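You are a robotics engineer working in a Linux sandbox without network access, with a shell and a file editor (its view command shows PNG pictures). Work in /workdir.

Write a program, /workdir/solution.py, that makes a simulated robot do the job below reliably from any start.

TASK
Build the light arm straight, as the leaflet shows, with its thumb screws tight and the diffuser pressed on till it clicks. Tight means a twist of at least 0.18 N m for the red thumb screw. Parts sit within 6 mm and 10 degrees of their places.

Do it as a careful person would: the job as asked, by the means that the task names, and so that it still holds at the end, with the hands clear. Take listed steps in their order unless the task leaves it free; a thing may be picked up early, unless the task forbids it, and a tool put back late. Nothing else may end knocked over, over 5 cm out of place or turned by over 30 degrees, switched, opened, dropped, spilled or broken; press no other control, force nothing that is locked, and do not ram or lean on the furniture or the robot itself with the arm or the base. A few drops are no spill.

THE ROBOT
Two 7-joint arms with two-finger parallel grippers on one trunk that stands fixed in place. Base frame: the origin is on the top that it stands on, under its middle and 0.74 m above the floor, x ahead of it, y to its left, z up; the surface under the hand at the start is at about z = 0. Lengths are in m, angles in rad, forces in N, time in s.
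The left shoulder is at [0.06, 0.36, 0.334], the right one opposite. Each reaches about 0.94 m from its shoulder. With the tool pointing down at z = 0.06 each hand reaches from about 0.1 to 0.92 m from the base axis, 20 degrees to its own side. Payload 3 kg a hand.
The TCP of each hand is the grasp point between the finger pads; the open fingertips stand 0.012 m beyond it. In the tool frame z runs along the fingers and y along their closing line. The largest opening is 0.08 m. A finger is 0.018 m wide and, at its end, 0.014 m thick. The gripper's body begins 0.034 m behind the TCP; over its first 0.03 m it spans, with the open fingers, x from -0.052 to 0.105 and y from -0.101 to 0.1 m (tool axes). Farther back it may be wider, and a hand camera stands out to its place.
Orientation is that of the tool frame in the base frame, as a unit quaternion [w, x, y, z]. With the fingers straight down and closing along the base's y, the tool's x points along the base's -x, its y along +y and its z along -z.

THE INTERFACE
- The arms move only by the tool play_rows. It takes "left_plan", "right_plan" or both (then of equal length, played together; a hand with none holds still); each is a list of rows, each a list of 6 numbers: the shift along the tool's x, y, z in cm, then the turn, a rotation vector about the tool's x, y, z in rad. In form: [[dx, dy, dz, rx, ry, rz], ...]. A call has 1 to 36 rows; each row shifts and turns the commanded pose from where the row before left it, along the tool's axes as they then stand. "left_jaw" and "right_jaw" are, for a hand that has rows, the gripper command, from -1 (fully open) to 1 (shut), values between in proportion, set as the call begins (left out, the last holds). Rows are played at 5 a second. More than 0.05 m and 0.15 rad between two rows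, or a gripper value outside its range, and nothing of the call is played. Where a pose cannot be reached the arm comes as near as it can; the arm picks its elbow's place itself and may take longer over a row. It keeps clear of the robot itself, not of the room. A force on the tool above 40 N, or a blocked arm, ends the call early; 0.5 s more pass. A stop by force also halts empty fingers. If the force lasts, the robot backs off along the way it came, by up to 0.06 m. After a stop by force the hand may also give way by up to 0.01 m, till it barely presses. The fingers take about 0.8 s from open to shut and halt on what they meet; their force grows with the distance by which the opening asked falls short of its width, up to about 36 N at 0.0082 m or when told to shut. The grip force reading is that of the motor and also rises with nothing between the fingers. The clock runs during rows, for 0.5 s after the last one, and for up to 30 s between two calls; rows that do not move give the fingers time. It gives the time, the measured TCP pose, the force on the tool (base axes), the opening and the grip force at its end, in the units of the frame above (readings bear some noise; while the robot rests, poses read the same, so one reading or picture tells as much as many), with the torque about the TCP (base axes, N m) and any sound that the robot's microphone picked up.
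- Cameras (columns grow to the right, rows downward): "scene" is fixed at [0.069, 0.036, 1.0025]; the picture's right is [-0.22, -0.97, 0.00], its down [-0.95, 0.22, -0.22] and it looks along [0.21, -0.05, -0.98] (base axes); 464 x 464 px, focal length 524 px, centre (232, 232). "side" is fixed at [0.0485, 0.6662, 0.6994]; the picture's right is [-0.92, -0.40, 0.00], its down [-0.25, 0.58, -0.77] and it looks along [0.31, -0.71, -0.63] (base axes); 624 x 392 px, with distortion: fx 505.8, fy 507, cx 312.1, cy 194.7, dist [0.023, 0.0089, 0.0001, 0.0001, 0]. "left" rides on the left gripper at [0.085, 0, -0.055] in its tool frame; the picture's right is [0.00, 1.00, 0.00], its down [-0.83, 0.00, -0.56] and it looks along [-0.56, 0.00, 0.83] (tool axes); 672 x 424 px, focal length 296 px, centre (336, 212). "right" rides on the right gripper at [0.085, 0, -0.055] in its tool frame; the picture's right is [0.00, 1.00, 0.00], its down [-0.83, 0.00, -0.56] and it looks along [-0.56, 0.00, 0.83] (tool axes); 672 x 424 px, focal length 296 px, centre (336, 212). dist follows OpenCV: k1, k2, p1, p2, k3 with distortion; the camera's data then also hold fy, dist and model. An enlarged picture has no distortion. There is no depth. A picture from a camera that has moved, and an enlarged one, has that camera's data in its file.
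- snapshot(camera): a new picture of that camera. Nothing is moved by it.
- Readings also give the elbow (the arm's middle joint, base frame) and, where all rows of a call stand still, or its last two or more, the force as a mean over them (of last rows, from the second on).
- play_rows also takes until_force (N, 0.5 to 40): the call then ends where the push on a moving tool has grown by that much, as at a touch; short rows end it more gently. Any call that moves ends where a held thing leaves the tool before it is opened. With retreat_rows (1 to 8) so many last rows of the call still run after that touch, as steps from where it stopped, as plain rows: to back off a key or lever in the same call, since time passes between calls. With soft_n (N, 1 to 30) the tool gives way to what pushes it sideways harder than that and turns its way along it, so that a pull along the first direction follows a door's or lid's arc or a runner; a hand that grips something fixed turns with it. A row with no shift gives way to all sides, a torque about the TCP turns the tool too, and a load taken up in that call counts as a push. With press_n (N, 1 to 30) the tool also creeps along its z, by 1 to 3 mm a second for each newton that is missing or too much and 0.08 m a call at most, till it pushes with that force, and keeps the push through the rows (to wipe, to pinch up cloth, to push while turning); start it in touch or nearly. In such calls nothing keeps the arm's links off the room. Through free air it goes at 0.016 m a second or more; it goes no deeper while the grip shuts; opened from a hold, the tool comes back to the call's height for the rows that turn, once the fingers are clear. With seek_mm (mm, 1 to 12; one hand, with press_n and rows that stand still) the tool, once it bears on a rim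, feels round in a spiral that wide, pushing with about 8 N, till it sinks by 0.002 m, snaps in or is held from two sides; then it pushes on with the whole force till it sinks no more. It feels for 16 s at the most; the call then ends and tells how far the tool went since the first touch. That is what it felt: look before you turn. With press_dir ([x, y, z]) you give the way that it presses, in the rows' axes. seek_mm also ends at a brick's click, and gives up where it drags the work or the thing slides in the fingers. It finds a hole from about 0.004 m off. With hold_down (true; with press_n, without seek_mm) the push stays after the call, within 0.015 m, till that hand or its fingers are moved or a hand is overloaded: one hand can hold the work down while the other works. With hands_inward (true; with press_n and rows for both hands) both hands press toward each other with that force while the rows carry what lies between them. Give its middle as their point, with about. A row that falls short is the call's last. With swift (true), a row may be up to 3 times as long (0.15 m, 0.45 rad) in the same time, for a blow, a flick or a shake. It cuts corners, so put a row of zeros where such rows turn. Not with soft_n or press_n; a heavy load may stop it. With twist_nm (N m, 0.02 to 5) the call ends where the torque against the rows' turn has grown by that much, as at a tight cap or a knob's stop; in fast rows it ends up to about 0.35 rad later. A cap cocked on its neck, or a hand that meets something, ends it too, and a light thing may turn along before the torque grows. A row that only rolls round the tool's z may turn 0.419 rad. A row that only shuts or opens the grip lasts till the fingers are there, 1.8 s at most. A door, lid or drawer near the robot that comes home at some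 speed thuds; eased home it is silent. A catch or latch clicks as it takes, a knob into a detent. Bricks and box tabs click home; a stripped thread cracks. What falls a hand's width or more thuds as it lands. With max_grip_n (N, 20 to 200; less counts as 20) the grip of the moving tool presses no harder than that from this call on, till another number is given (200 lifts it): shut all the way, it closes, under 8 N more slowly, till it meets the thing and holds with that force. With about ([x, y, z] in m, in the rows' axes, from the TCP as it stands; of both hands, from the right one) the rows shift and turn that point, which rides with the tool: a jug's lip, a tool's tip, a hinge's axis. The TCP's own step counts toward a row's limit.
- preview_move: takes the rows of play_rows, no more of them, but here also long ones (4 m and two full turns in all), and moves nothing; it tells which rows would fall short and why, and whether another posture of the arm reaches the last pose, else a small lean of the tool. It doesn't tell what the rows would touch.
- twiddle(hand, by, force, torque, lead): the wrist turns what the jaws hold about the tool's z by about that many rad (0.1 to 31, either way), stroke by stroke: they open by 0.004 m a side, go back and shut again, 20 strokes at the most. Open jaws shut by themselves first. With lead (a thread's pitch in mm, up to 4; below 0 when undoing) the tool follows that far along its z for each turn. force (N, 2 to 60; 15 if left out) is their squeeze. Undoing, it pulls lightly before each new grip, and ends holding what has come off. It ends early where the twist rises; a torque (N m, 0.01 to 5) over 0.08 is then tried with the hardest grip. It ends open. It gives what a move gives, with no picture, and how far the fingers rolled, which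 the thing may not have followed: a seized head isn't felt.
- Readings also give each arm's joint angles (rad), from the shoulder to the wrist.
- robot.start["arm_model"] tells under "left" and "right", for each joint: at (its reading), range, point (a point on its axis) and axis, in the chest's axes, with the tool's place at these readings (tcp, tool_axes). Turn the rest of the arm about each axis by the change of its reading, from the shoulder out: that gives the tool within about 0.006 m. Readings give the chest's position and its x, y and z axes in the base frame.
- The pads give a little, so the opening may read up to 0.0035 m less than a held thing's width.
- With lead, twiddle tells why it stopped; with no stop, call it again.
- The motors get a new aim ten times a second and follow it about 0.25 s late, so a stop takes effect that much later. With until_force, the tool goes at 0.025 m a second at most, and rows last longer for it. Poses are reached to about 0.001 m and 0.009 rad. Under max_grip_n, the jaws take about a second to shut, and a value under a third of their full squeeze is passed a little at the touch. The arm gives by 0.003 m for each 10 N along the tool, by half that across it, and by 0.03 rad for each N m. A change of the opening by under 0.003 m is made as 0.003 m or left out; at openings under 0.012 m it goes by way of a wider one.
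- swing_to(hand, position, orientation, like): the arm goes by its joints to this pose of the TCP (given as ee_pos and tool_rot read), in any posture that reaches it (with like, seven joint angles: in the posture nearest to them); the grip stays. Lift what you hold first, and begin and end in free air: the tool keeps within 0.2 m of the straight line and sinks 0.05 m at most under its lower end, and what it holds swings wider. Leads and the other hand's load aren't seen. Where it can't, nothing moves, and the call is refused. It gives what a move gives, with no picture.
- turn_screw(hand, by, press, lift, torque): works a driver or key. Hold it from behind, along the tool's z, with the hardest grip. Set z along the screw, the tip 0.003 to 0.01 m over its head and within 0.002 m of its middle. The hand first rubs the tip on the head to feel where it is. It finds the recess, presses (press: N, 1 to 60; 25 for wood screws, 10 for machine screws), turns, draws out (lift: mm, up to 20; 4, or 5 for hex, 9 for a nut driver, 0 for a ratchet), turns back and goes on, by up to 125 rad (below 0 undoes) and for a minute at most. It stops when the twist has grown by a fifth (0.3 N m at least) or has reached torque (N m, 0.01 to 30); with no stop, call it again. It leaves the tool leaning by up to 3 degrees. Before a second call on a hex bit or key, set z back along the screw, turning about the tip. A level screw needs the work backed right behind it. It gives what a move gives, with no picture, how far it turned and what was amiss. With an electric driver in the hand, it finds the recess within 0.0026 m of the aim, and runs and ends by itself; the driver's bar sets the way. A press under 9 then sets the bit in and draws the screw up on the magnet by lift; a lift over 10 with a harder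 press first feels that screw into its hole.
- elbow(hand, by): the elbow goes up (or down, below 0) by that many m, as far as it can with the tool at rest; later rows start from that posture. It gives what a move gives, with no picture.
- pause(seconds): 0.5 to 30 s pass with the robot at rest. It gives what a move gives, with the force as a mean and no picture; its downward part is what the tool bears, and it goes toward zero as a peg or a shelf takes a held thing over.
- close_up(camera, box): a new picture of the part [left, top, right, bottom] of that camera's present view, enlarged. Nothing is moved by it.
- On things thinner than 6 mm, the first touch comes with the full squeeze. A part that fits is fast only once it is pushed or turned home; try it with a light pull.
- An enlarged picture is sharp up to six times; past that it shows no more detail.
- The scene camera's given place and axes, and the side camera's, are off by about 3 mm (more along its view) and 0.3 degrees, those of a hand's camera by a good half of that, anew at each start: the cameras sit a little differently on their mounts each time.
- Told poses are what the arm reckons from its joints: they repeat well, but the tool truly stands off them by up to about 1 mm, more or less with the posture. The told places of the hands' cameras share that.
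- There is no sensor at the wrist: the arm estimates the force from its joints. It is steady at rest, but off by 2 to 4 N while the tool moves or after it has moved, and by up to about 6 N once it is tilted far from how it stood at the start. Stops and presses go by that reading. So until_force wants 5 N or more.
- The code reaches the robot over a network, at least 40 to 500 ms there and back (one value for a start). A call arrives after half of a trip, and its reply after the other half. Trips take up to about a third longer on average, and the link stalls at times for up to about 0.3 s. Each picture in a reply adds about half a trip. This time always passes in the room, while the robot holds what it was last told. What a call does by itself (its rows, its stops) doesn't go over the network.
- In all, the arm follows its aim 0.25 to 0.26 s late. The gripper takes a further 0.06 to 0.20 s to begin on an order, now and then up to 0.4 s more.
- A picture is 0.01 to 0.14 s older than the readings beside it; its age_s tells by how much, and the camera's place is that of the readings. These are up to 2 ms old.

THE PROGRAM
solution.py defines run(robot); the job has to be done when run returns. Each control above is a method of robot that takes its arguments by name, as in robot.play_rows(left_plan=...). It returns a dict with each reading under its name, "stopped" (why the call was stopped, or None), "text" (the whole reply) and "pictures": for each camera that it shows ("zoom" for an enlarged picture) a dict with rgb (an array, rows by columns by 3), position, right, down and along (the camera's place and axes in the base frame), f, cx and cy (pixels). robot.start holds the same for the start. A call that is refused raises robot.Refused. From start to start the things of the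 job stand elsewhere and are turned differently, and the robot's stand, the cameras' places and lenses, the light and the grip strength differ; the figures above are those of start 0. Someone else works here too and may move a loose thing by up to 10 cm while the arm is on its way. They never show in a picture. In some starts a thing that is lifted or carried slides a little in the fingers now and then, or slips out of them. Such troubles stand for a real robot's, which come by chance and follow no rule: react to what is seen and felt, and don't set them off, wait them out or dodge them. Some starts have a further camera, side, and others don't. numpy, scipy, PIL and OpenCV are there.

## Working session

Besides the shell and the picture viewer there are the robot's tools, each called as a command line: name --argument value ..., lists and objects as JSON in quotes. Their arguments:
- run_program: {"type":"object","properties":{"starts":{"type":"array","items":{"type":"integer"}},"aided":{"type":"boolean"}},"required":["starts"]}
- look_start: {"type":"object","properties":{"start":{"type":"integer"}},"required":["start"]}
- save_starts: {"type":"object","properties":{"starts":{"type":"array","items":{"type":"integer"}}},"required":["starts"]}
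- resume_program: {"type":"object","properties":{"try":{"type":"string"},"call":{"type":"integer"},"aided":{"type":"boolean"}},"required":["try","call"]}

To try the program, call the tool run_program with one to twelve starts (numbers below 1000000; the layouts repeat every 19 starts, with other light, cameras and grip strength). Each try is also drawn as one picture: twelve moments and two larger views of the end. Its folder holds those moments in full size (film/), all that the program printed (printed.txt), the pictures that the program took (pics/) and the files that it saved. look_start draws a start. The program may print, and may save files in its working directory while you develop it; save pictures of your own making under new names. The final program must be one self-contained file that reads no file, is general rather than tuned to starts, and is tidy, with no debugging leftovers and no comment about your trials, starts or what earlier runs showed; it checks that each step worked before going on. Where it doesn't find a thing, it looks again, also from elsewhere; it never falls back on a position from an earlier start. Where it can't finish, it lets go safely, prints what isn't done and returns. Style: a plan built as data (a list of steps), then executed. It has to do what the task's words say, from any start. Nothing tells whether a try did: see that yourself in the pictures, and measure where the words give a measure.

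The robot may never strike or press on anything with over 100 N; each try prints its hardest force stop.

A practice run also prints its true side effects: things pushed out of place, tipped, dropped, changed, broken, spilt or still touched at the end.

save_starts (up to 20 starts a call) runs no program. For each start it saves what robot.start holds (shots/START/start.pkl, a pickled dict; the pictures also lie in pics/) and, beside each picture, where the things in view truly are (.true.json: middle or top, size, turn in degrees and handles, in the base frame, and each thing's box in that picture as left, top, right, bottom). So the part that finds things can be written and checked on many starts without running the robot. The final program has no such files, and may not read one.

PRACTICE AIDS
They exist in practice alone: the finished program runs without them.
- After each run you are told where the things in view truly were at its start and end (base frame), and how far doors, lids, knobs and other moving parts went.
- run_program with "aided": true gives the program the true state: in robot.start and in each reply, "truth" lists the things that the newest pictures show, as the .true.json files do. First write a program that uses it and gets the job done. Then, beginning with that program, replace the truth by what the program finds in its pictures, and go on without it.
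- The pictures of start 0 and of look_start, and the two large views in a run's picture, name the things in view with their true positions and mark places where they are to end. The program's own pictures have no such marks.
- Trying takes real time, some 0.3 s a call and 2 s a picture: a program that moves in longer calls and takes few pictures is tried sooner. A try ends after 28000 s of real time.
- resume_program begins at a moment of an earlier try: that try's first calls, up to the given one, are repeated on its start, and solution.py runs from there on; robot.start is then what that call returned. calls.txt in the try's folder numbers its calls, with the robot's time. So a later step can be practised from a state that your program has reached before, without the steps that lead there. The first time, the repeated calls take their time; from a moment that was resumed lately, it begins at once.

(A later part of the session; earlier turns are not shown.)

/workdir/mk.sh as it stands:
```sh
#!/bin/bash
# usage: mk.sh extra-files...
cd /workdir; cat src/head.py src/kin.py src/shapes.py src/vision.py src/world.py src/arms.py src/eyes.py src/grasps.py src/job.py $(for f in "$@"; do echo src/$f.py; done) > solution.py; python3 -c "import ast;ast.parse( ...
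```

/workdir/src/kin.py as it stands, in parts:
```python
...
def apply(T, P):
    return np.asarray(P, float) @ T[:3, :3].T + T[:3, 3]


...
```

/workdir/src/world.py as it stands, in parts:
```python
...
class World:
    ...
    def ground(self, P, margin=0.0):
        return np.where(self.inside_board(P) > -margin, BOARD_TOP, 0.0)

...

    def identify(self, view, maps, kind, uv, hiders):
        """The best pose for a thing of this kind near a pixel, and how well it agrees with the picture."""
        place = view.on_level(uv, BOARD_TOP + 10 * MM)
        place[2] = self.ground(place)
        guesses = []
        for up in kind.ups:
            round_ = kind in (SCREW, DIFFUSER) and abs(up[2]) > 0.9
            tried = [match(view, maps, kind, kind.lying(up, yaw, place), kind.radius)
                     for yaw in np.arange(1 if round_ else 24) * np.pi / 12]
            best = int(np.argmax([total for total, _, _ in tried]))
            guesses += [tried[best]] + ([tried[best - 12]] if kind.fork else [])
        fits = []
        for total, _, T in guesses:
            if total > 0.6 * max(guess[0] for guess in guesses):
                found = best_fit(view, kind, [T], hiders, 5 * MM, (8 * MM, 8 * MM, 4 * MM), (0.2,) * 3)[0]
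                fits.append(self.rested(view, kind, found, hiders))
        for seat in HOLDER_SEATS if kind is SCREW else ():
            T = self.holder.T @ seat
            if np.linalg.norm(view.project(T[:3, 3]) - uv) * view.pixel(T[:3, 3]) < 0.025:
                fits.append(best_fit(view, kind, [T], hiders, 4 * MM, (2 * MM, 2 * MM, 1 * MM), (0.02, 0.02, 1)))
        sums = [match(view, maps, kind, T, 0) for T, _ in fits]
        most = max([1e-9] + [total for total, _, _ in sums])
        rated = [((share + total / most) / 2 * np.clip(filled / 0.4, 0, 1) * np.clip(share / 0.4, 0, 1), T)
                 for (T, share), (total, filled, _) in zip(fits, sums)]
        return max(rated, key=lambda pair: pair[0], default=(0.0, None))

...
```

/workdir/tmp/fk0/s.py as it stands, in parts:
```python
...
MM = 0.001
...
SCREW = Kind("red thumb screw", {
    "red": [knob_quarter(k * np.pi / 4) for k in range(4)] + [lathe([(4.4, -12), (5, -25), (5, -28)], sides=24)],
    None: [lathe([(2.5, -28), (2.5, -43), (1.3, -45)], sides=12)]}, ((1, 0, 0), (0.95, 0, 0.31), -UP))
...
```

```bash
cd /workdir && python3 - <<'E'
s=open('src/world.py').read()
s=s.replace('''        rated = [((share + total / most) / 2 * np.clip(filled / 0.4, 0, 1) * np.clip(share / 0.4, 0, 1), T)
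                 for (T, share), (total, filled, _) in zip(fits, sums)]''','''        rated = [((share + total / most) / 2 * np.clip(filled / 0.4, 0, 1) * np.clip(share / 0.4, 0, 1)
                  * self.plausibility(kind, T), T) for (T, share), (total, filled, _) in zip(fits, sums)]''')
s=s.replace('''    def identify(self''','''    def plausibility(self, kind, T):
        """Near 1 for a pose in which a thing rests on the ground or in the holder; upright ones come first."""
        P = apply(T, kind.points)
        if kind is SCREW and T[2, 2] > 0.9:
            return 1.0
        return (1 if kind is SCREW or T[2, 2] > 0.8 else 0.92) / (1 + ((P[:, 2] - self.ground(P)).min() / (8 * MM)) ** 2)

    def identify(self''')
open('src/world.py','w').write(s)
E
export OMP_NUM_THREADS=1 OPENBLAS_NUM_THREADS=1; ./mk.sh debug; (for s in 1 3 8 12; do timeout 250 python3 fake.py $s 2>&1 | grep -v "^Done" | grep -v "^   "; done) & (for s in 6 10 11 18; do timeout 250 python3 fake.py $s 2>&1 | grep -v "^Done" | grep -v "^   "; done); wait
```

```text
1956 solution.py
layout 6 sim 999 s, cpu 41 s, 115 views
layout 1 sim 995 s, cpu 44 s, 114 views
layout 10 sim 1001 s, cpu 42 s, 114 views
layout 3 sim 1007 s, cpu 44 s, 115 views
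!!! FAKE left hits red thumb screw -0.5 t=582
!!! FAKE left hits red thumb screw -1.4 t=582
!!! FAKE left hits red thumb screw -2.4 t=582
Trying to stand the third thumb screw in its joint: no red thumb screw is to be found
Trying to stand the third thumb screw in its joint: no red thumb screw is to be found
Trying to stand the third thumb screw in its joint: no red thumb screw is to be found
Trying to stand the third thumb screw in its joint: no red thumb screw is to be found
Trying to stand the third thumb screw in its joint: no red thumb screw is to be found
Trying to stand the third thumb screw in its joint: no red thumb screw is to be found
Not done: stand the third thumb screw in its joint
Not done: tighten the third thumb screw
Not done: set the diffuser on the lamp
Not done: press the diffuser on till it clicks
layout 8 sim 1420 s, cpu 53 s, 204 views
Trying to set the diffuser on the lamp: no hand can get at the white diffuser
Trying to set the diffuser on the lamp: no hand can get at the white diffuser
Trying to set the diffuser on the lamp: no hand can get at the white diffuser
Trying to set the diffuser on the lamp: no hand can get at the white diffuser
Trying to set the diffuser on the lamp: no hand can get at the white diffuser
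Trying to set the diffuser on the lamp: no hand can get at the white diffuser
Not done: set the diffuser on the lamp
Not done: press the diffuser on till it clicks
layout 12 sim 1060 s, cpu 53 s, 123 views
Trying to slide the lamp into the gold arm: no grip is found that brings the video lamp to its place
Trying to slide the lamp into the gold arm: no grip is found that brings the video lamp to its place
Trying to slide the lamp into the gold arm: no grip is found that brings the video lamp to its place
Trying to slide the lamp into the gold arm: no grip is found that brings the video lamp to its place
Trying to slide the lamp into the gold arm: no grip is found that brings the video lamp to its place
Trying to slide the lamp into the gold arm: no grip is found that brings the video lamp to its place
Not done: slide the lamp into the gold arm
Not done: stand the third thumb screw in its joint
Not done: tighten the third thumb screw
Not done: set the diffuser on the lamp
Not done: press the diffuser on till it clicks
layout 11 sim 2717 s, cpu 180 s, 328 views
Trying to stand the first thumb screw in its joint: the red thumb screw has shifted
Trying to stand the first thumb screw in its joint: the red thumb screw has shifted
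Trying to stand the first thumb screw in its joint: the red thumb screw has shifted
Trying to stand the first thumb screw in its joint: the red thumb screw has shifted
Trying to stand the first thumb screw in its joint: the red thumb screw has shifted
Trying to stand the first thumb screw in its joint: the red thumb screw has shifted
Not done: stand the first thumb screw in its joint
Not done: tighten the first thumb screw
Not done: slide the short gold arm into the blue one
Not done: stand the second thumb screw in its joint
Not done: tighten the second thumb screw
Not done: slide the lamp into the gold arm
Not done: stand the third thumb screw in its joint
Not done: tighten the third thumb screw
Not done: set the diffuser on the lamp
Not done: press the diffuser on till it clicks
layout 18 sim 218 s, cpu 33 s, 50 views
```

```bash
cd /workdir && grep -E "PICKING|ASIDE|MEETING|FETCHED|=====|SURVEYED|REFIT True red|INSPECT " tmp/fk18/log.txt | cut -c1-230 | sed -n 5,12p; echo; grep -E "PICKING|ASIDE|MEETING|FETCHED|=====|SURVEYED|INSPECT |identify video" tmp/fk11/log.txt | cut -c1-230 | grep -A14 "tighten the second" | tail -12; echo;  grep -E "PICKING|ASIDE|MEETING|FETCHED|=====|SURVEYED|INSPECT |identify white" tmp/fk12/log.txt | cut -c1-230 | grep -A8 "tighten the third" | head -9; echo; grep -E "PICKING|ASIDE|MEETING|FETCHED|=====|SURVEYED|INSPECT |identify red" tmp/fk8/log.txt | cut -c1-230 | head -50
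```

```text
ASIDE right tool [ 450.1 -255.    14.8] z [-0. -0. -1.] y [-0.71  0.71 -0.  ] lean 0 open 30 cost 0.40 | grasp [ 0.1 -0.  14.8] z [-0. -0. -1.] w 15.9 [0.3s cpu]
INSPECT long blue arm [188.95 220.32   8.44] yaw 33.86 up [0.02  0.032 0.999]
PICKING long blue arm goal: right tool [189.  220.   22.8] z [-0. -0. -1.] y [ 0.56 -0.83  0.  ] lean 0 open 29 cost 0.49 | grasp [ 0.   0.  14.8] z [ 0.  0. -1.] w 15.4 [0.1s cpu]
FETCHED right tool [314.9  78.5  22.8] z [-0. -0. -1.] y [-1.  0.  0.] lean 0 open 30 cost 0.42 | grasp [ 0.   0.  14.8] z [ 0. -0. -1.] w 15.9 [0.4s cpu]
===== Done: slide the long blue arm into the grip
SURVEYED thumb [409. 193.  13.]; thumb [434. 147.   9.]; lamp [170. 125.  18.]; thumb [ 345. -248.   12.]; gold [ 450. -255.    9.]; diffuser [ 162. -157.   16.] [1.5s cpu]
INSPECT red thumb screw [430.84 189.61  13.16] yaw -99.61 up [ 0.817 -0.577  0.006]
PICKING red thumb screw goal: right tool [406.  196.1  23.3] z [ 0.01 -0.   -1.  ] y [ 0.17  0.99 -0.  ] lean 0 open 24 cost 0.70 | grasp [  8.    0.3 -23. ] z [-1.   -0.04 -0.  ] w 10.0 [0.5s cpu]

SURVEYED thumb [459.  10.   9.]; lamp [ 254. -270.   10.]; diffuser [ 313. -184.   16.] [0.8s cpu]
INSPECT video lamp [ 266.36 -268.28    0.01] yaw 7.90 up [0. 0. 1.]
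     identify video lamp 0.99 [ 266.38 -268.16    0.12] yaw 8.01 up [ 0. -0.  1.]
PICKING video lamp goal: None [0.8s cpu]
INSPECT white diffuser [ 312.95 -183.92    8.02] yaw -3.47 up [-0.  0.  1.]
PICKING white diffuser aside: left tool [ 313.2 -183.9   22. ] z [-0. -0. -1.] y [ 0.86 -0.51 -0.  ] lean 0 open 62 cost 0.53 | grasp [ 0.   0.  13.8] z [ 0.  0. -1.] w 48.0 [0.3s cpu]
ASIDE left tool [210.    0.   21.9] z [ 0. -0. -1.] y [-0.44 -0.9   0.  ] lean 0 open 62 cost 0.68 | grasp [-0.   0.  13.9] z [ 0.  0. -1.] w 48.4 [0.2s cpu]
PICKING video lamp goal: None [0.8s cpu]
INSPECT white diffuser [210.    0.    7.3] yaw -89.99 up [-0.  0.  1.]
PICKING white diffuser aside: left tool [210.  -0.  22.] z [-0.  0. -1.] y [-0.55 -0.84 -0.  ] lean 0 open 62 cost 0.65 | grasp [ 0.   0.  13.8] z [ 0.  0. -1.] w 48.0 [0.1s cpu]
ASIDE left tool [210.    0.   21.9] z [-0. -0. -1.] y [-0.54 -0.84  0.  ] lean 0 open 63 cost 0.70 | grasp [ 0.   0.  13.9] z [-0. -0. -1.] w 48.5 [0.2s cpu]
PICKING video lamp goal: None [0.8s cpu]

===== Done: tighten the third thumb screw
     identify white diffuser 1.00 [ 135.14 -217.03    0.02] yaw -1.59 up [-0.  0.  1.]
SURVEYED diffuser [ 135. -217.    8.] [0.2s cpu]
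INSPECT white diffuser [ 135.14 -217.03    0.02] yaw -1.59 up [-0.  0.  1.]
     identify white diffuser 0.99 [ 135.19 -217.01    0.24] yaw -2.50 up [-0.  0.  1.]
PICKING white diffuser goal: None [1.0s cpu]
===== Trying to set the diffuser on the lamp: no hand can get at the white diffuser
     identify white diffuser 1.00 [ 135.14 -217.03    0.02] yaw -1.59 up [-0.  0.  1.]
SURVEYED diffuser [ 135. -217.    8.] [0.3s cpu]

===== Done: find the board and the hand grip
     identify red thumb screw 0.97 [417.96   5.11  23.99] yaw 24.86 up [ 0.633 -0.701  0.329]
     identify red thumb screw 0.95 [ 382.48 -307.42   20.25] yaw -0.61 up [ 0.669 -0.743 -0.007]
     identify red thumb screw 0.29 [ 432.91 -149.89   58.51] yaw -86.01 up [-0.002  0.     1.   ]
     identify red thumb screw 0.36 [ 432.86 -149.99   58.51] yaw -89.36 up [-0.003  0.002  1.   ]
     identify red thumb screw 0.32 [ 432.95 -149.96   58.49] yaw -90.83 up [0.    0.002 1.   ]
SURVEYED thumb [432. -11.  17.]; blue [200. 198.  11.]; gold [333. -68.  21.]; thumb [ 382. -330.   20.]; lamp [ 200. -262.   18.]; diffuser [ 265. -345.   17.] [4.0s cpu]
INSPECT short gold arm [335.26 -68.49  12.33] yaw -18.94 up [ 0.28 -0.01  0.96]
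PICKING short gold arm aside: left tool [334.  -67.9  22.8] z [ 0. -0. -1.] y [-0.33 -0.95 -0.  ] lean 0 open 29 cost 0.42 | grasp [ 0.   0.  14.8] z [ 0.  0. -1.] w 15.4 [0.1s cpu]
ASIDE left tool [180.    0.   14.8] z [ 0.  0. -1.] y [-0. -1. -0.] lean 0 open 30 cost 0.96 | grasp [ 0.  -0.  14.8] z [-0. -0. -1.] w 15.9 [0.0s cpu]
INSPECT long blue arm [200.29 198.28   2.76] yaw 94.80 up [ 0.073 -0.092  0.993]
PICKING long blue arm goal: right tool [199.1 209.   14.8] z [ 0.  0. -1.] y [-1.   -0.09 -0.  ] lean 0 open 29 cost 0.62 | grasp [-11.    0.   14.8] z [ 0.  0. -1.] w 15.4 [0.3s cpu]
FETCHED right tool [365.  -60.4  22.7] z [ 0.  0. -1.] y [-1. -0. -0.] lean 0 open 30 cost 0.43 | grasp [-11.1   0.   14.7] z [-0.  0. -1.] w 15.9 [0.5s cpu]
===== Done: slide the long blue arm into the grip
     identify red thumb screw 0.97 [417.96   5.11  23.99] yaw 24.86 up [ 0.633 -0.701  0.329]
     identify red thumb screw 0.95 [ 382.48 -307.42   20.25] yaw -0.61 up [ 0.669 -0.743 -0.007]
     identify red thumb screw 0.29 [ 432.91 -149.89   58.51] yaw -86.01 up [-0.002  0.     1.   ]
     identify red thumb screw 0.36 [ 432.86 -149.99   58.51] yaw -89.36 up [-0.003  0.002  1.   ]
     identify red thumb screw 0.32 [ 432.95 -149.96   58.49] yaw -90.83 up [0.    0.002 1.   ]
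SURVEYED thumb [432. -11.  17.]; gold [180.  -0.   9.]; thumb [ 382. -330.   20.]; lamp [ 200. -262.   18.]; diffuser [ 265. -345.   17.] [3.3s cpu]
INSPECT red thumb screw [417.96   5.11  23.99] yaw 24.86 up [ 0.633 -0.701  0.329]
     identify red thumb screw 0.98 [418.13   5.24  23.93] yaw -48.14 up [ 0.951 -0.005  0.311]
PICKING red thumb screw goal: right tool [434.1 -13.1  24.4] z [-0.2   0.23 -0.95] y [-0.76 -0.66 -0.  ] lean 18 open 24 cost 1.05 | grasp [  8.  -0. -23.] z [-1.  0. -0.] w 10.0 [3.8s cpu]
MEETING right 27 spread 90 [ 0.36  0.3  -0.88] [0.1s cpu]
FETCHED left tool [365.   -6.3  59.8] z [-0. -0. -1.] y [ 1. -0. -0.] lean 0 open 40 cost 0.27 | grasp [-0.   0.1  1.1] z [-0. -0. -1.] w 25.5 [5.7s cpu]
===== Done: stand the first thumb screw in its joint
===== Done: tighten the first thumb screw
     identify red thumb screw 0.95 [ 382.48 -307.42   20.25] yaw -0.61 up [ 0.669 -0.743 -0.007]
     identify red thumb screw 0.29 [ 432.91 -149.89   58.51] yaw -86.01 up [-0.002  0.     1.   ]
     identify red thumb screw 0.36 [ 432.86 -149.99   58.51] yaw -89.36 up [-0.003  0.002  1.   ]
     identify red thumb screw 0.32 [ 432.95 -149.96   58.49] yaw -90.83 up [0.    0.002 1.   ]
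SURVEYED gold [180.  -0.   9.]; thumb [ 382. -330.   20.]; lamp [ 200. -262.   18.]; diffuser [ 265. -345.   17.] [2.9s cpu]
INSPECT short gold arm [179.78  -0.04   0.1 ] yaw -0.34 up [ 0.001 -0.001  1.   ]
PICKING short gold arm goal: left tool [179.9   0.1  14.9] z [ 0.  0. -1.] y [ 0. -1. -0.] lean 0 open 29 cost 0.95 | grasp [ 0.   0.  14.8] z [ 0.  0. -1.] w 15.4 [0.4s cpu]
FETCHED left tool [ 365.  -137.5   22.9] z [-0.  0. -1.] y [ 1.  0. -0.] lean 0 open 30 cost 0.40 | grasp [ 0.  -0.  14.9] z [-0. -0. -1.] w 15.9 [0.6s cpu]
===== !!! FAKE left hits red thumb screw -0.5 t=582
===== !!! FAKE left hits red thumb screw -1.4 t=582
===== !!! FAKE left hits red thumb screw -2.4 t=582
===== Done: slide the short gold arm into the blue one
     identify red thumb screw 0.95 [ 382.48 -307.42   20.25] yaw -0.61 up [ 0.669 -0.743 -0.007]
     identify red thumb screw 0.29 [ 432.91 -149.89   58.51] yaw -86.01 up [-0.002  0.     1.   ]
     identify red thumb screw 0.36 [ 432.86 -149.99   58.51] yaw -89.36 up [-0.003  0.002  1.   ]
     identify red thumb screw 0.32 [ 432.95 -149.96   58.49] yaw -90.83 up [0.    0.002 1.   ]
SURVEYED thumb [ 382. -330.   20.]; lamp [ 200. -262.   18.]; diffuser [ 265. -345.   17.] [2.5s cpu]
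INSPECT red thumb screw [ 382.48 -307.42   20.25] yaw -0.61 up [ 0.669 -0.743 -0.007]
     identify red thumb screw 0.96 [ 382.49 -307.52   20.6 ] yaw 170.65 up [ 1.     0.005 -0.001]
PICKING red thumb screw goal: right tool [ 382.1 -331.2   24.6] z [ 0.    0.17 -0.98] y [-1.    0.02 -0.  ] lean 10 open 24 cost 0.83 | grasp [  3.9   0.  -23.7] z [-0.98 -0.01  0.17] w 10.0 [2.8s cpu]
MEETING right 25 spread 100 [-0.71  0.59 -0.39] [0.1s cpu]
FETCHED left tool [365.  -86.3  59.7] z [ 0. -0. -1.] y [ 0.87  0.5  -0.  ] lean 0 open 40 cost 0.27 | grasp [-0.   0.1  1.1] z [-0. -0. -1.] w 25.5 [4.6s cpu]
===== Done: stand the second thumb screw in its joint
```

```bash
cd /workdir && ls && wc -l src/*.py && cat mk.sh && cat src/head.py src/kin.py src/shapes.py
```

```text
bundle.py
dev.py
fake.py
mk.sh
mont.py
pics
runs
shots
solution.py
src
start0
t1.py
t2.py
tmp
   235 src/arms.py
    80 src/base.py
    84 src/debug.py
    16 src/e1.py
    33 src/e2.py
    18 src/e3.py
    38 src/e4.py
     9 src/e5.py
    41 src/e6.py
    27 src/e7.py
    49 src/e8.py
   216 src/eyes.py
   237 src/grasps.py
    11 src/head.py
   403 src/job.py
   143 src/kin.py
   253 src/shapes.py
    15 src/sw.py
   263 src/vision.py
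   111 src/world.py
  2282 total
#!/bin/bash
# usage: mk.sh extra-files...
cd /workdir; cat src/head.py src/kin.py src/shapes.py src/vision.py src/world.py src/arms.py src/eyes.py src/grasps.py src/job.py $(for f in "$@"; do echo src/$f.py; done) > solution.py; python3 -c "import ast;ast.parse(open('solution.py').read())" && wc -l solution.py
from contextlib import contextmanager
from dataclasses import dataclass
from functools import cached_property
from itertools import product

import cv2
import numpy as np
from scipy.linalg import block_diag
from scipy.spatial import ConvexHull, cKDTree
from scipy.spatial.transform import Rotation

# ---------------------------------------------------------------- geometry
HANDS = ("left", "right")
UP = np.array([0.0, 0.0, 1.0])


def unit(v):
    v = np.asarray(v, float)
    return v / np.maximum(np.linalg.norm(v, axis=-1, keepdims=True), 1e-12)


def rot(v):
    return Rotation.from_rotvec(v).as_matrix()


def rotvec(R):
    return Rotation.from_matrix(R).as_rotvec()


def pose(p=(0, 0, 0), R=np.eye(3)):
    T = np.eye(4)
    T[:3, :3], T[:3, 3] = R, p
    return T


def turn(x=0.0, y=0.0, z=0.0):
    return pose(R=rot([x, y, z]))


def inv(T):
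    return pose(-T[:3, :3].T @ T[:3, 3], T[:3, :3].T)


def apply(T, P):
    return np.asarray(P, float) @ T[:3, :3].T + T[:3, 3]


def moved(T, d):
    return pose(d) @ T


def yaw_of(T):
    return np.arctan2(T[1, 0], T[0, 0])


def wrap(a):
    return (a + np.pi) % (2 * np.pi) - np.pi


def gap(A, B):
    """Distance and angle between two poses."""
    return np.linalg.norm(A[:3, 3] - B[:3, 3]), np.linalg.norm(rotvec(A[:3, :3].T @ B[:3, :3]))


def within(difference, distance, angle):
    return difference[0] < distance and difference[1] < angle


def frame(p, z, x):
    """The pose at p with this z axis and its x axis as near to x as can be."""
    z = unit(z)
    x = unit(np.asarray(x, float) - np.dot(x, z) * z)
    return pose(p, np.column_stack([x, np.cross(z, x), z]))


def tool_down(p, heading):
    """Fingers straight down, the hand's camera looking along this heading."""
    return frame(p, -UP, [-np.cos(heading), -np.sin(heading), 0])


# ---------------------------------------------------------------- kinematics
# The left arm is the mirror image of the right one.
DH_A = (0, 0, 0, 0.0825, -0.0825, 0, 0.088)
DH_D = (0.333, 0, 0.316, 0, 0.384, 0, 0)
DH_TWIST = np.pi / 2 * np.array([0, -1, 1, 1, -1, 1, 1])
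JOINT_SIGN = np.array([1, 1, 1, -1, 1, -1, 1])
JOINT_ZERO = np.array([0, 0, 0, 0, 0, np.pi, np.pi / 4])
JOINT_LOW = np.array([-2.862, -1.727, -2.862, 0.105, -2.862, -0.575, -3.647])
JOINT_HIGH = np.array([2.862, 1.727, 2.862, 3.036, 2.862, 3.124, 2.076])
ARM_BASE = pose([0.06, -0.36, 0.001])
FLANGE = pose([0, 0, 0.207]) @ turn(z=3 * np.pi / 4)
MIRROR = np.diag([1.0, -1.0, 1.0, 1.0])


def joint_frame(i, angle):
    c, s = np.cos(angle), np.sin(angle)
    ca, sa = np.cos(DH_TWIST[i]), np.sin(DH_TWIST[i])
    T = np.zeros((len(angle), 4, 4))
    T[:, 0, 0], T[:, 0, 1], T[:, 0, 3] = c, -s, DH_A[i]
    T[:, 1, 0], T[:, 1, 1], T[:, 1, 2], T[:, 1, 3] = s * ca, c * ca, -sa, -sa * DH_D[i]
    T[:, 2, 0], T[:, 2, 1], T[:, 2, 2], T[:, 2, 3] = s * sa, c * sa, ca, ca * DH_D[i]
    T[:, 3, 3] = 1
    return T


def link_frames(hand, q):
    """Frames of the base, the seven links and the tool for each row of q."""
    angle = np.atleast_2d(q) * JOINT_SIGN + JOINT_ZERO
    frames = [np.broadcast_to(ARM_BASE, (len(angle), 4, 4))]
    for i in range(7):
        frames.append(frames[-1] @ joint_frame(i, angle[:, i]))
    frames = np.stack(frames + [frames[-1] @ FLANGE], 1)
    if hand == "left":
        frames = MIRROR @ frames
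        frames[:, 8] = frames[:, 8] @ MIRROR
    return frames


def tool_at(hand, q):
    return link_frames(hand, q)[0, 8]


def postures(hand, T, last_joint=None):
    """All joint vectors (elbow bent the usual way) that put the tool at T."""
    if hand == "left":
        T = MIRROR @ T @ MIRROR
    if last_joint is None:
        last_joint = np.arange(JOINT_LOW[6], JOINT_HIGH[6], 0.03)
    a7 = np.tile(last_joint + JOINT_ZERO[6], 2)
    branch = np.repeat([1.0, -1.0], len(last_joint))
    F6 = inv(ARM_BASE) @ T @ inv(FLANGE) @ np.linalg.inv(joint_frame(6, a7))
    to_shoulder = np.einsum("nji,nj->ni", F6[:, :3, :3], [0, 0, DH_D[0]] - F6[:, :3, 3])
    upper, fore = np.hypot(DH_D[2], DH_A[3]), np.hypot(DH_D[4], DH_A[3])
    with np.errstate(invalid="ignore"):
        inner = np.arccos((upper ** 2 + fore ** 2 - (to_shoulder ** 2).sum(1)) / (2 * upper * fore))
        a4 = inner + np.arctan2(DH_D[2], DH_A[3]) + np.arctan2(DH_D[4], DH_A[3]) - 2 * np.pi
        across = DH_A[3] * (1 - np.cos(a4)) - DH_D[2] * np.sin(a4)
        along = DH_A[3] * np.sin(a4) - DH_D[2] * np.cos(a4) - DH_D[4]
        x, y, z = to_shoulder.T
        a6 = np.arctan2(x, y) + branch * np.arccos(along / np.hypot(x, y))
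    a5 = np.arctan2(z / across, (x * np.cos(a6) - y * np.sin(a6)) / across)
    ok = np.isfinite(a6)
    F6, a4, a5, a6, a7 = F6[ok], a4[ok], a5[ok], a6[ok], a7[ok]
    lower = joint_frame(3, a4) @ joint_frame(4, a5) @ joint_frame(5, a6)
    R3 = F6[:, :3, :3] @ lower[:, :3, :3].transpose(0, 2, 1)
    found = []
    for s in (1, -1):
        a1 = np.arctan2(s * R3[:, 1, 2], s * R3[:, 0, 2])
        a2 = s * np.arccos(np.clip(R3[:, 2, 2], -1, 1))
        a3 = np.arctan2(s * R3[:, 2, 1], -s * R3[:, 2, 0])
        found.append((np.column_stack([a1, a2, a3, a4, a5, a6, a7]) - JOINT_ZERO) * JOINT_SIGN)
    middle = (JOINT_LOW + JOINT_HIGH) / 2
    q = middle + wrap(np.vstack(found) - middle)
    return q[((q > JOINT_LOW) & (q < JOINT_HIGH)).all(1)]


# ---------------------------------------------------------------- shapes (given in mm)
MM = 0.001
COMPASS = unit(np.mgrid[-1:2, -1:2, -1:2].reshape(3, -1).T)


class Solid:
    """A convex piece of something."""

    def __init__(self, corners):
        self.corners = np.asarray(corners, float)

    @cached_property
    def hull(self):
        return ConvexHull(self.corners)

    @cached_property
    def planes(self):
        return np.unique(self.hull.equations.round(6), axis=0)

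    def distance(self, P):
        return (P @ self.planes[:, :3].T + self.planes[:, 3]).max(-1)

    def hides(self, eye, P, margin=0.0):
        """Whether the piece, grown by the margin, lies between the eye and each of the points."""
        height = self.planes[:, :3] @ eye + self.planes[:, 3] - margin
        slope = (P - eye) @ self.planes[:, :3].T
        t = -height / np.where(np.abs(slope) < 1e-12, 1e-12, slope)
        enter = np.where(slope < 0, t, 0).max(1)
        return enter < np.minimum(np.where(slope >= 0, t, 1).min(1), 0.998)


def skin(solids, step):
    """Points about a step apart all over the surface of these pieces."""
    points = []
    for solid in solids:
        for triangle in solid.corners[solid.hull.simplices]:
            n = int(np.linalg.norm(triangle - triangle[[1, 2, 0]], axis=1).max() / step * 2) + 1
            a, b = np.triu_indices(n + 1)
            points.append(np.column_stack([a, b - a, n - b]) / n @ triangle)
    points = np.vstack(points)
    points = points[np.argsort(-np.linalg.norm(points - points.mean(0), axis=1))]
    return points[np.unique(np.round(points / step), axis=0, return_index=True)[1]]


def lathe(profile, x=0.0, y=0.0, sides=32):
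    """A round piece from (radius, height) pairs."""
    a = np.arange(sides) * 2 * np.pi / sides
    return Solid([[(x + r * np.cos(t)) * MM, (y + r * np.sin(t)) * MM, z * MM] for r, z in profile for t in a])


def disc(r, z0, z1, bevel, x=0.0, y=0.0, sides=32):
    return lathe([(r - bevel, z0), (r, z0 + bevel), (r, z1 - bevel), (r - bevel, z1)], x, y, sides)


def block(xs, ys, zs, radius=0.0):
    """A box with rounded edges."""
    ways = unit([[0, 0, 1], [0, 1, 0], [1, 0, 0], [0, 1, 1], [1, 0, 1], [1, 1, 0], [1, 1, 1]])
    corners = [np.array([sorted(xs)[i], sorted(ys)[j], sorted(zs)[k]])
               + (2 * np.array([i, j, k]) - 1) * radius * (way - 1)
               for i in (0, 1) for j in (0, 1) for k in (0, 1) for way in ways]
    return Solid(np.unique(corners, axis=0) * MM)


def prongs(x, toward, levels):
    """Round hinge prongs at x, whose necks run 9.5 mm toward the part's body."""
    return [piece for z0, z1 in levels for piece in (
        disc(8, z0, z1, 0.8, x), block((x + 3 * toward, x + 9.5 * toward), (-6.6, 6.6), (z0, z1), 0.4))]


def knob_quarter(way):
    """Two opposite lobes of a thumb screw's knob."""
    return Solid([np.array([s * r * np.cos(a), s * r * np.sin(a), z]) * MM
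                  for s in (1, -1) for a in way + np.linspace(-1, 1, 7) * np.pi / 8
                  for bevel, z in ((0.7, 0), (0, -0.7), (0, -11.3), (0.7, -12))
                  for r in [11.83 + 0.67 * np.cos(8 * a) - bevel]])


PLUG_LEVELS = ((7.4, 10.3), (14.1, 17.5))
FORK_LEVELS = ((0, 7.0), (10.7, 13.9))


class Kind:
    """A sort of thing: its pieces by colour, the axes that can point up when it lies, and its hinge holes."""

    def __init__(self, name, layers, ups=(UP,), plug=None, fork=None):
        self.name, self.layers, self.ups, self.plug, self.fork = name, layers, unit(ups), plug, fork
        self.solids = [piece for pieces in layers.values() for piece in pieces]
        self.corners = np.vstack([piece.corners for piece in self.solids])
        self.middle = (self.corners.min(0) + self.corners.max(0)) / 2
        self.radius = np.linalg.norm(self.corners - self.middle, axis=1).max()

    @cached_property
    def points(self):
        return skin(self.solids, 2.5 * MM)

    @cached_property
    def extremes(self):
        return self.corners[np.unique((self.corners @ COMPASS.T).argmax(0))]

    def lying(self, up, yaw, place):
        """Its pose with that axis up and its middle over a place on the ground."""
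        T = turn(z=yaw) @ inv(frame([0, 0, 0], up, [0, 1, 0] if abs(up[0]) > 0.5 else [1, 0, 0]))
        middle = apply(T, self.middle)
        return moved(T, place - np.array([middle[0], middle[1], (self.corners @ up).min()]))


@dataclass(eq=False)
class Thing:
    kind: Kind
    T: np.ndarray
    inspected: bool = False

    @property
    def middle(self):
        return apply(self.T, self.kind.middle)

    @property
    def points(self):
        return apply(self.T, self.kind.points)

    @property
    def solids(self):
        return [(piece, self.T) for piece in self.kind.solids]

    def distance(self, P):
        P = apply(inv(self.T), P)
        return np.min([piece.distance(P) for piece in self.kind.solids], axis=0)

    def hole(self, x):
        """The pose of the upper mouth of the joint at its plug or fork."""
        return self.T @ pose([x, 0, JOINT_HEIGHT])


def arm_kind(name, colour, half):
    pieces = [block((9 - half, half - 9), (-7.7, 7.7), (0, 17.5), 1.0)]
    pieces += prongs(-half, 1, PLUG_LEVELS) + prongs(half, -1, FORK_LEVELS)
    return Kind(name, {colour: pieces}, (UP, (0, 1, 0), (0, -1, 0), -UP), -half * MM, half * MM)


# Arms: origin under the middle, x toward the fork with the nut. Lamp: under its middle, x away from its prongs.
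# Grip: under its hinge hole, x along the finished light arm. Screw: on top of its knob, z up when it stands.
BLUE = arm_kind("long blue arm", "blue", 40)
GOLD = arm_kind("short gold arm", "gold", 26)
LAMP = Kind("video lamp", {
    "dark": [lathe([(21.8, 0), (23, 1.2), (23, 14)]), lathe([(20, 14), (20, 18.8), (18.8, 20)]),
             block((-28, -20), (-7.7, 7.7), (0, 14), 0.5), block((-31, -25.5), (-7.7, 7.7), (0, 17.5), 1.0)]
    + prongs(-40, 1, PLUG_LEVELS),
    "white": [lathe([(17.5, 19.9), (17.5, 20.1)])]}, (UP, -UP), plug=-40 * MM)
SCREW = Kind("red thumb screw", {
    "red": [knob_quarter(k * np.pi / 4) for k in range(4)] + [lathe([(4.4, -12), (5, -25), (5, -28)], sides=24)],
    None: [lathe([(2.5, -28), (2.5, -43), (1.3, -45)], sides=12)]}, ((1, 0, 0), (0.95, 0, 0.31), -UP))
DIFFUSER = Kind("white diffuser", {
    "white": [lathe([(24, 0), (24, 11.2), (20, 13.6), (14, 15), (7, 15.8), (0.1, 16)])]}, (UP, -UP))
CRADLE = [piece for s in (1, -1) for piece in (
    block((-27, -8), (16.5 * s, 22.7 * s), (0, 7), 0.6), block((-8.5, -3.1), (6.7 * s, 22.7 * s), (0, 7), 0.6),
    block((-114, -96.6), (16.5 * s, 22.7 * s), (0, 7), 0.6), block((-120.5, -113.5), (6.7 * s, 22.7 * s), (0, 7), 0.6))]
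GRIP = Kind("hand grip", {"dark": [block((-113, -9), (-16, 16), (0, 21.4), 4.0)] + prongs(0, -1, FORK_LEVELS) + CRADLE},
            fork=0.0)
HOLDER = Kind("screw holder", {"white": [block((81.5, 205.5), (50, 86), (0, 22))]})
BOARD = Kind("board", {"grey": [block((-206.5, 333.5), (-140, 100), (-8, 0))]})
BOARD_TOP = 8 * MM
# The leaflet: origin at the middle of its lower edge, x away from the robot.
LEAFLET = Kind("leaflet", {"grey": [Solid([[x * MM, y * MM, z * MM] for y in (-210, 210)
                                           for x, z in ((0, 2), (3, 0), (139, 265), (142, 263))])]})
KNOB, SCREW_LENGTH, JOINT_HEIGHT = 12 * MM, 45 * MM, 17.5 * MM

HAND_BODY = [Solid([[x * MM, y * s * MM, z * MM] for s in (1, -1) for x, y, z in (
                (-15, 100, -34), (15, 100, -34), (-20, 103, -42), (20, 103, -42), (-22, 102, -108), (22, 102, -108))]),
             block((-52, -20), (-20, 20), (-86, -45)), lathe([(46, -94), (46, -160)], sides=12),
             Solid(block((-14, 14), (-15, 15), (-28, 1)).corners @ rot([0, -0.597, 0]).T + [0.085, 0, -0.055]),
             block((20, 85), (-7, 7), (-104, -66))]


def finger(s):
    """Pad and shank of one finger, with the pad's face at y = 0."""
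    pad = [(x * t, y, z) for t in (1, -1) for y in (0, 14.2) for x, z in ((8.8, -6.6), (8.8, 8.5), (6, 12))]
    shank = [(x * t, y, z) for t in (1, -1) for x, y, z in (
        (8.8, 7, -6), (8.8, 16, -6), (10.5, 26, -22), (10.5, 26, -34), (10.5, 10, -34), (10.5, 10, -22))]
    return [Solid(np.array(corners) * [MM, s * MM, MM]) for corners in (pad, shank)]


FINGERS = {s: finger(s) for s in (1, -1)}
FINGER_POINTS = {s: skin(FINGERS[s], 3 * MM) for s in (1, -1)}
BODY_POINTS = skin(HAND_BODY, 8 * MM)


def pads(opening):
    """The hand's two dark pads, behind what hides them and their uneven inner faces."""
    covers, dark = [], []
    for s in (1, -1):
        y = opening / MM / 2
        covers += [block((-11, 11), (s * (y - 2), s * (y + 2)), (-8, 13)), block((-10, 10), (s * (y + 7.5), s * (y + 16)), (-14, -6))]
        dark.append(Solid([[x * MM, s * (y + side) * MM, z * MM] for side in (0, 9.5)
                           for x, z in ((8.8, -5.45), (8.8, 9.67), (6, 11.7), (-8.8, 9.5), (-8.8, -5.45))]))
    return Kind("pads", {None: covers, "dark": dark})


def hand_solids(T, opening):
    """The hand as (piece, pose) pairs, fingers first."""
    return ([(piece, T @ pose([0, s * opening / 2, 0])) for s in (1, -1) for piece in FINGERS[s]]
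            + [(piece, T) for piece in HAND_BODY])


def hand_points(T, opening):
    return apply(T, np.vstack([FINGER_POINTS[s] + [0, s * opening / 2, 0] for s in (1, -1)] + [BODY_POINTS]))


def hand_distance(T, opening, P):
    """How near the hand at T comes to these points (0.03 m at most)."""
    P = apply(inv(T), P)
    P = P[(np.abs(P - [0.025, 0, -0.07]) < [0.11, 0.135, 0.115]).all(1)]
    if not len(P):
        return 0.03
    return min(0.03, *(piece.distance(P - at[:3, 3]).min() for piece, at in hand_solids(np.eye(4), opening)))


# Balls that cover the arm: link (8 is the tool), radius, first and last centre, number.
BALL_ROWS = (
    (0, 78, (-75, 0, 50), (0, 0, 60), 2), (0, 62, (0, 0, 130), (0, 0, 130), 1),
    (1, 60, (0, 0, -150), (0, -45, -70), 2), (1, 58, (0, -72, 0), (0, 0, 0), 2),
    (2, 58, (0, 0, 72), (0, 0, 72), 1), (2, 60, (0, -70, 45), (0, -190, 0), 3),
    (3, 60, (0, 0, -80), (82, 55, 0), 3), (4, 58, (0, 0, 55), (-82, 85, 0), 3),
    (5, 60, (0, 0, -225), (0, 35, -180), 2), (5, 42, (0, 70, -135), (0, 85, -50), 3),
    (5, 52, (0, 76, 0), (0, 76, 0), 1), (6, 54, (0, 0, 5), (44, 0, 0), 2),
    (6, 50, (88, 45, 0), (88, -25, 0), 3), (7, 50, (0, 0, 80), (0, 0, 80), 1),
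    (7, 30, (42, 42, 83), (58, 58, 85), 2),
    (8, 30, (0, -80, -58), (0, 80, -58), 5), (8, 30, (0, -80, -88), (0, 80, -88), 5),
    (8, 28, (-35, 0, -65), (-35, 0, -65), 1), (8, 24, (92, 0, -66), (55, 0, -85), 2),
    (8, 22, (0, -45, -22), (0, 45, -22), 4), (8, 16, (0, -42, 0), (0, 42, 0), 5))
BALL_LINK = np.array([row[0] for row in BALL_ROWS for _ in range(row[4])])
BALL_RADIUS = np.array([row[1] for row in BALL_ROWS for _ in range(row[4])]) * MM
BALL_CENTRE = np.vstack([np.linspace(*row[2:]) for row in BALL_ROWS]) * MM


def balls(frames):
    own = frames[:, BALL_LINK]
    return np.einsum("nbij,bj->nbi", own[..., :3, :3], BALL_CENTRE) + own[..., :3, 3]


def box_distance(P, low, high):
    out = np.maximum(np.asarray(low) - P, P - high)
    return np.linalg.norm(np.maximum(out, 0), axis=-1) + np.minimum(out.max(-1), 0)


BALLS = {radius: Solid(radius * 1.1 * COMPASS) for radius in BALL_RADIUS}


def link_solids(hand, q):
    """The arm without its hand as (piece, pose) pairs."""
    return [(BALLS[radius], pose(centre)) for link, radius, centre
            in zip(BALL_LINK, BALL_RADIUS, balls(link_frames(hand, q))[0]) if link < 8]
```

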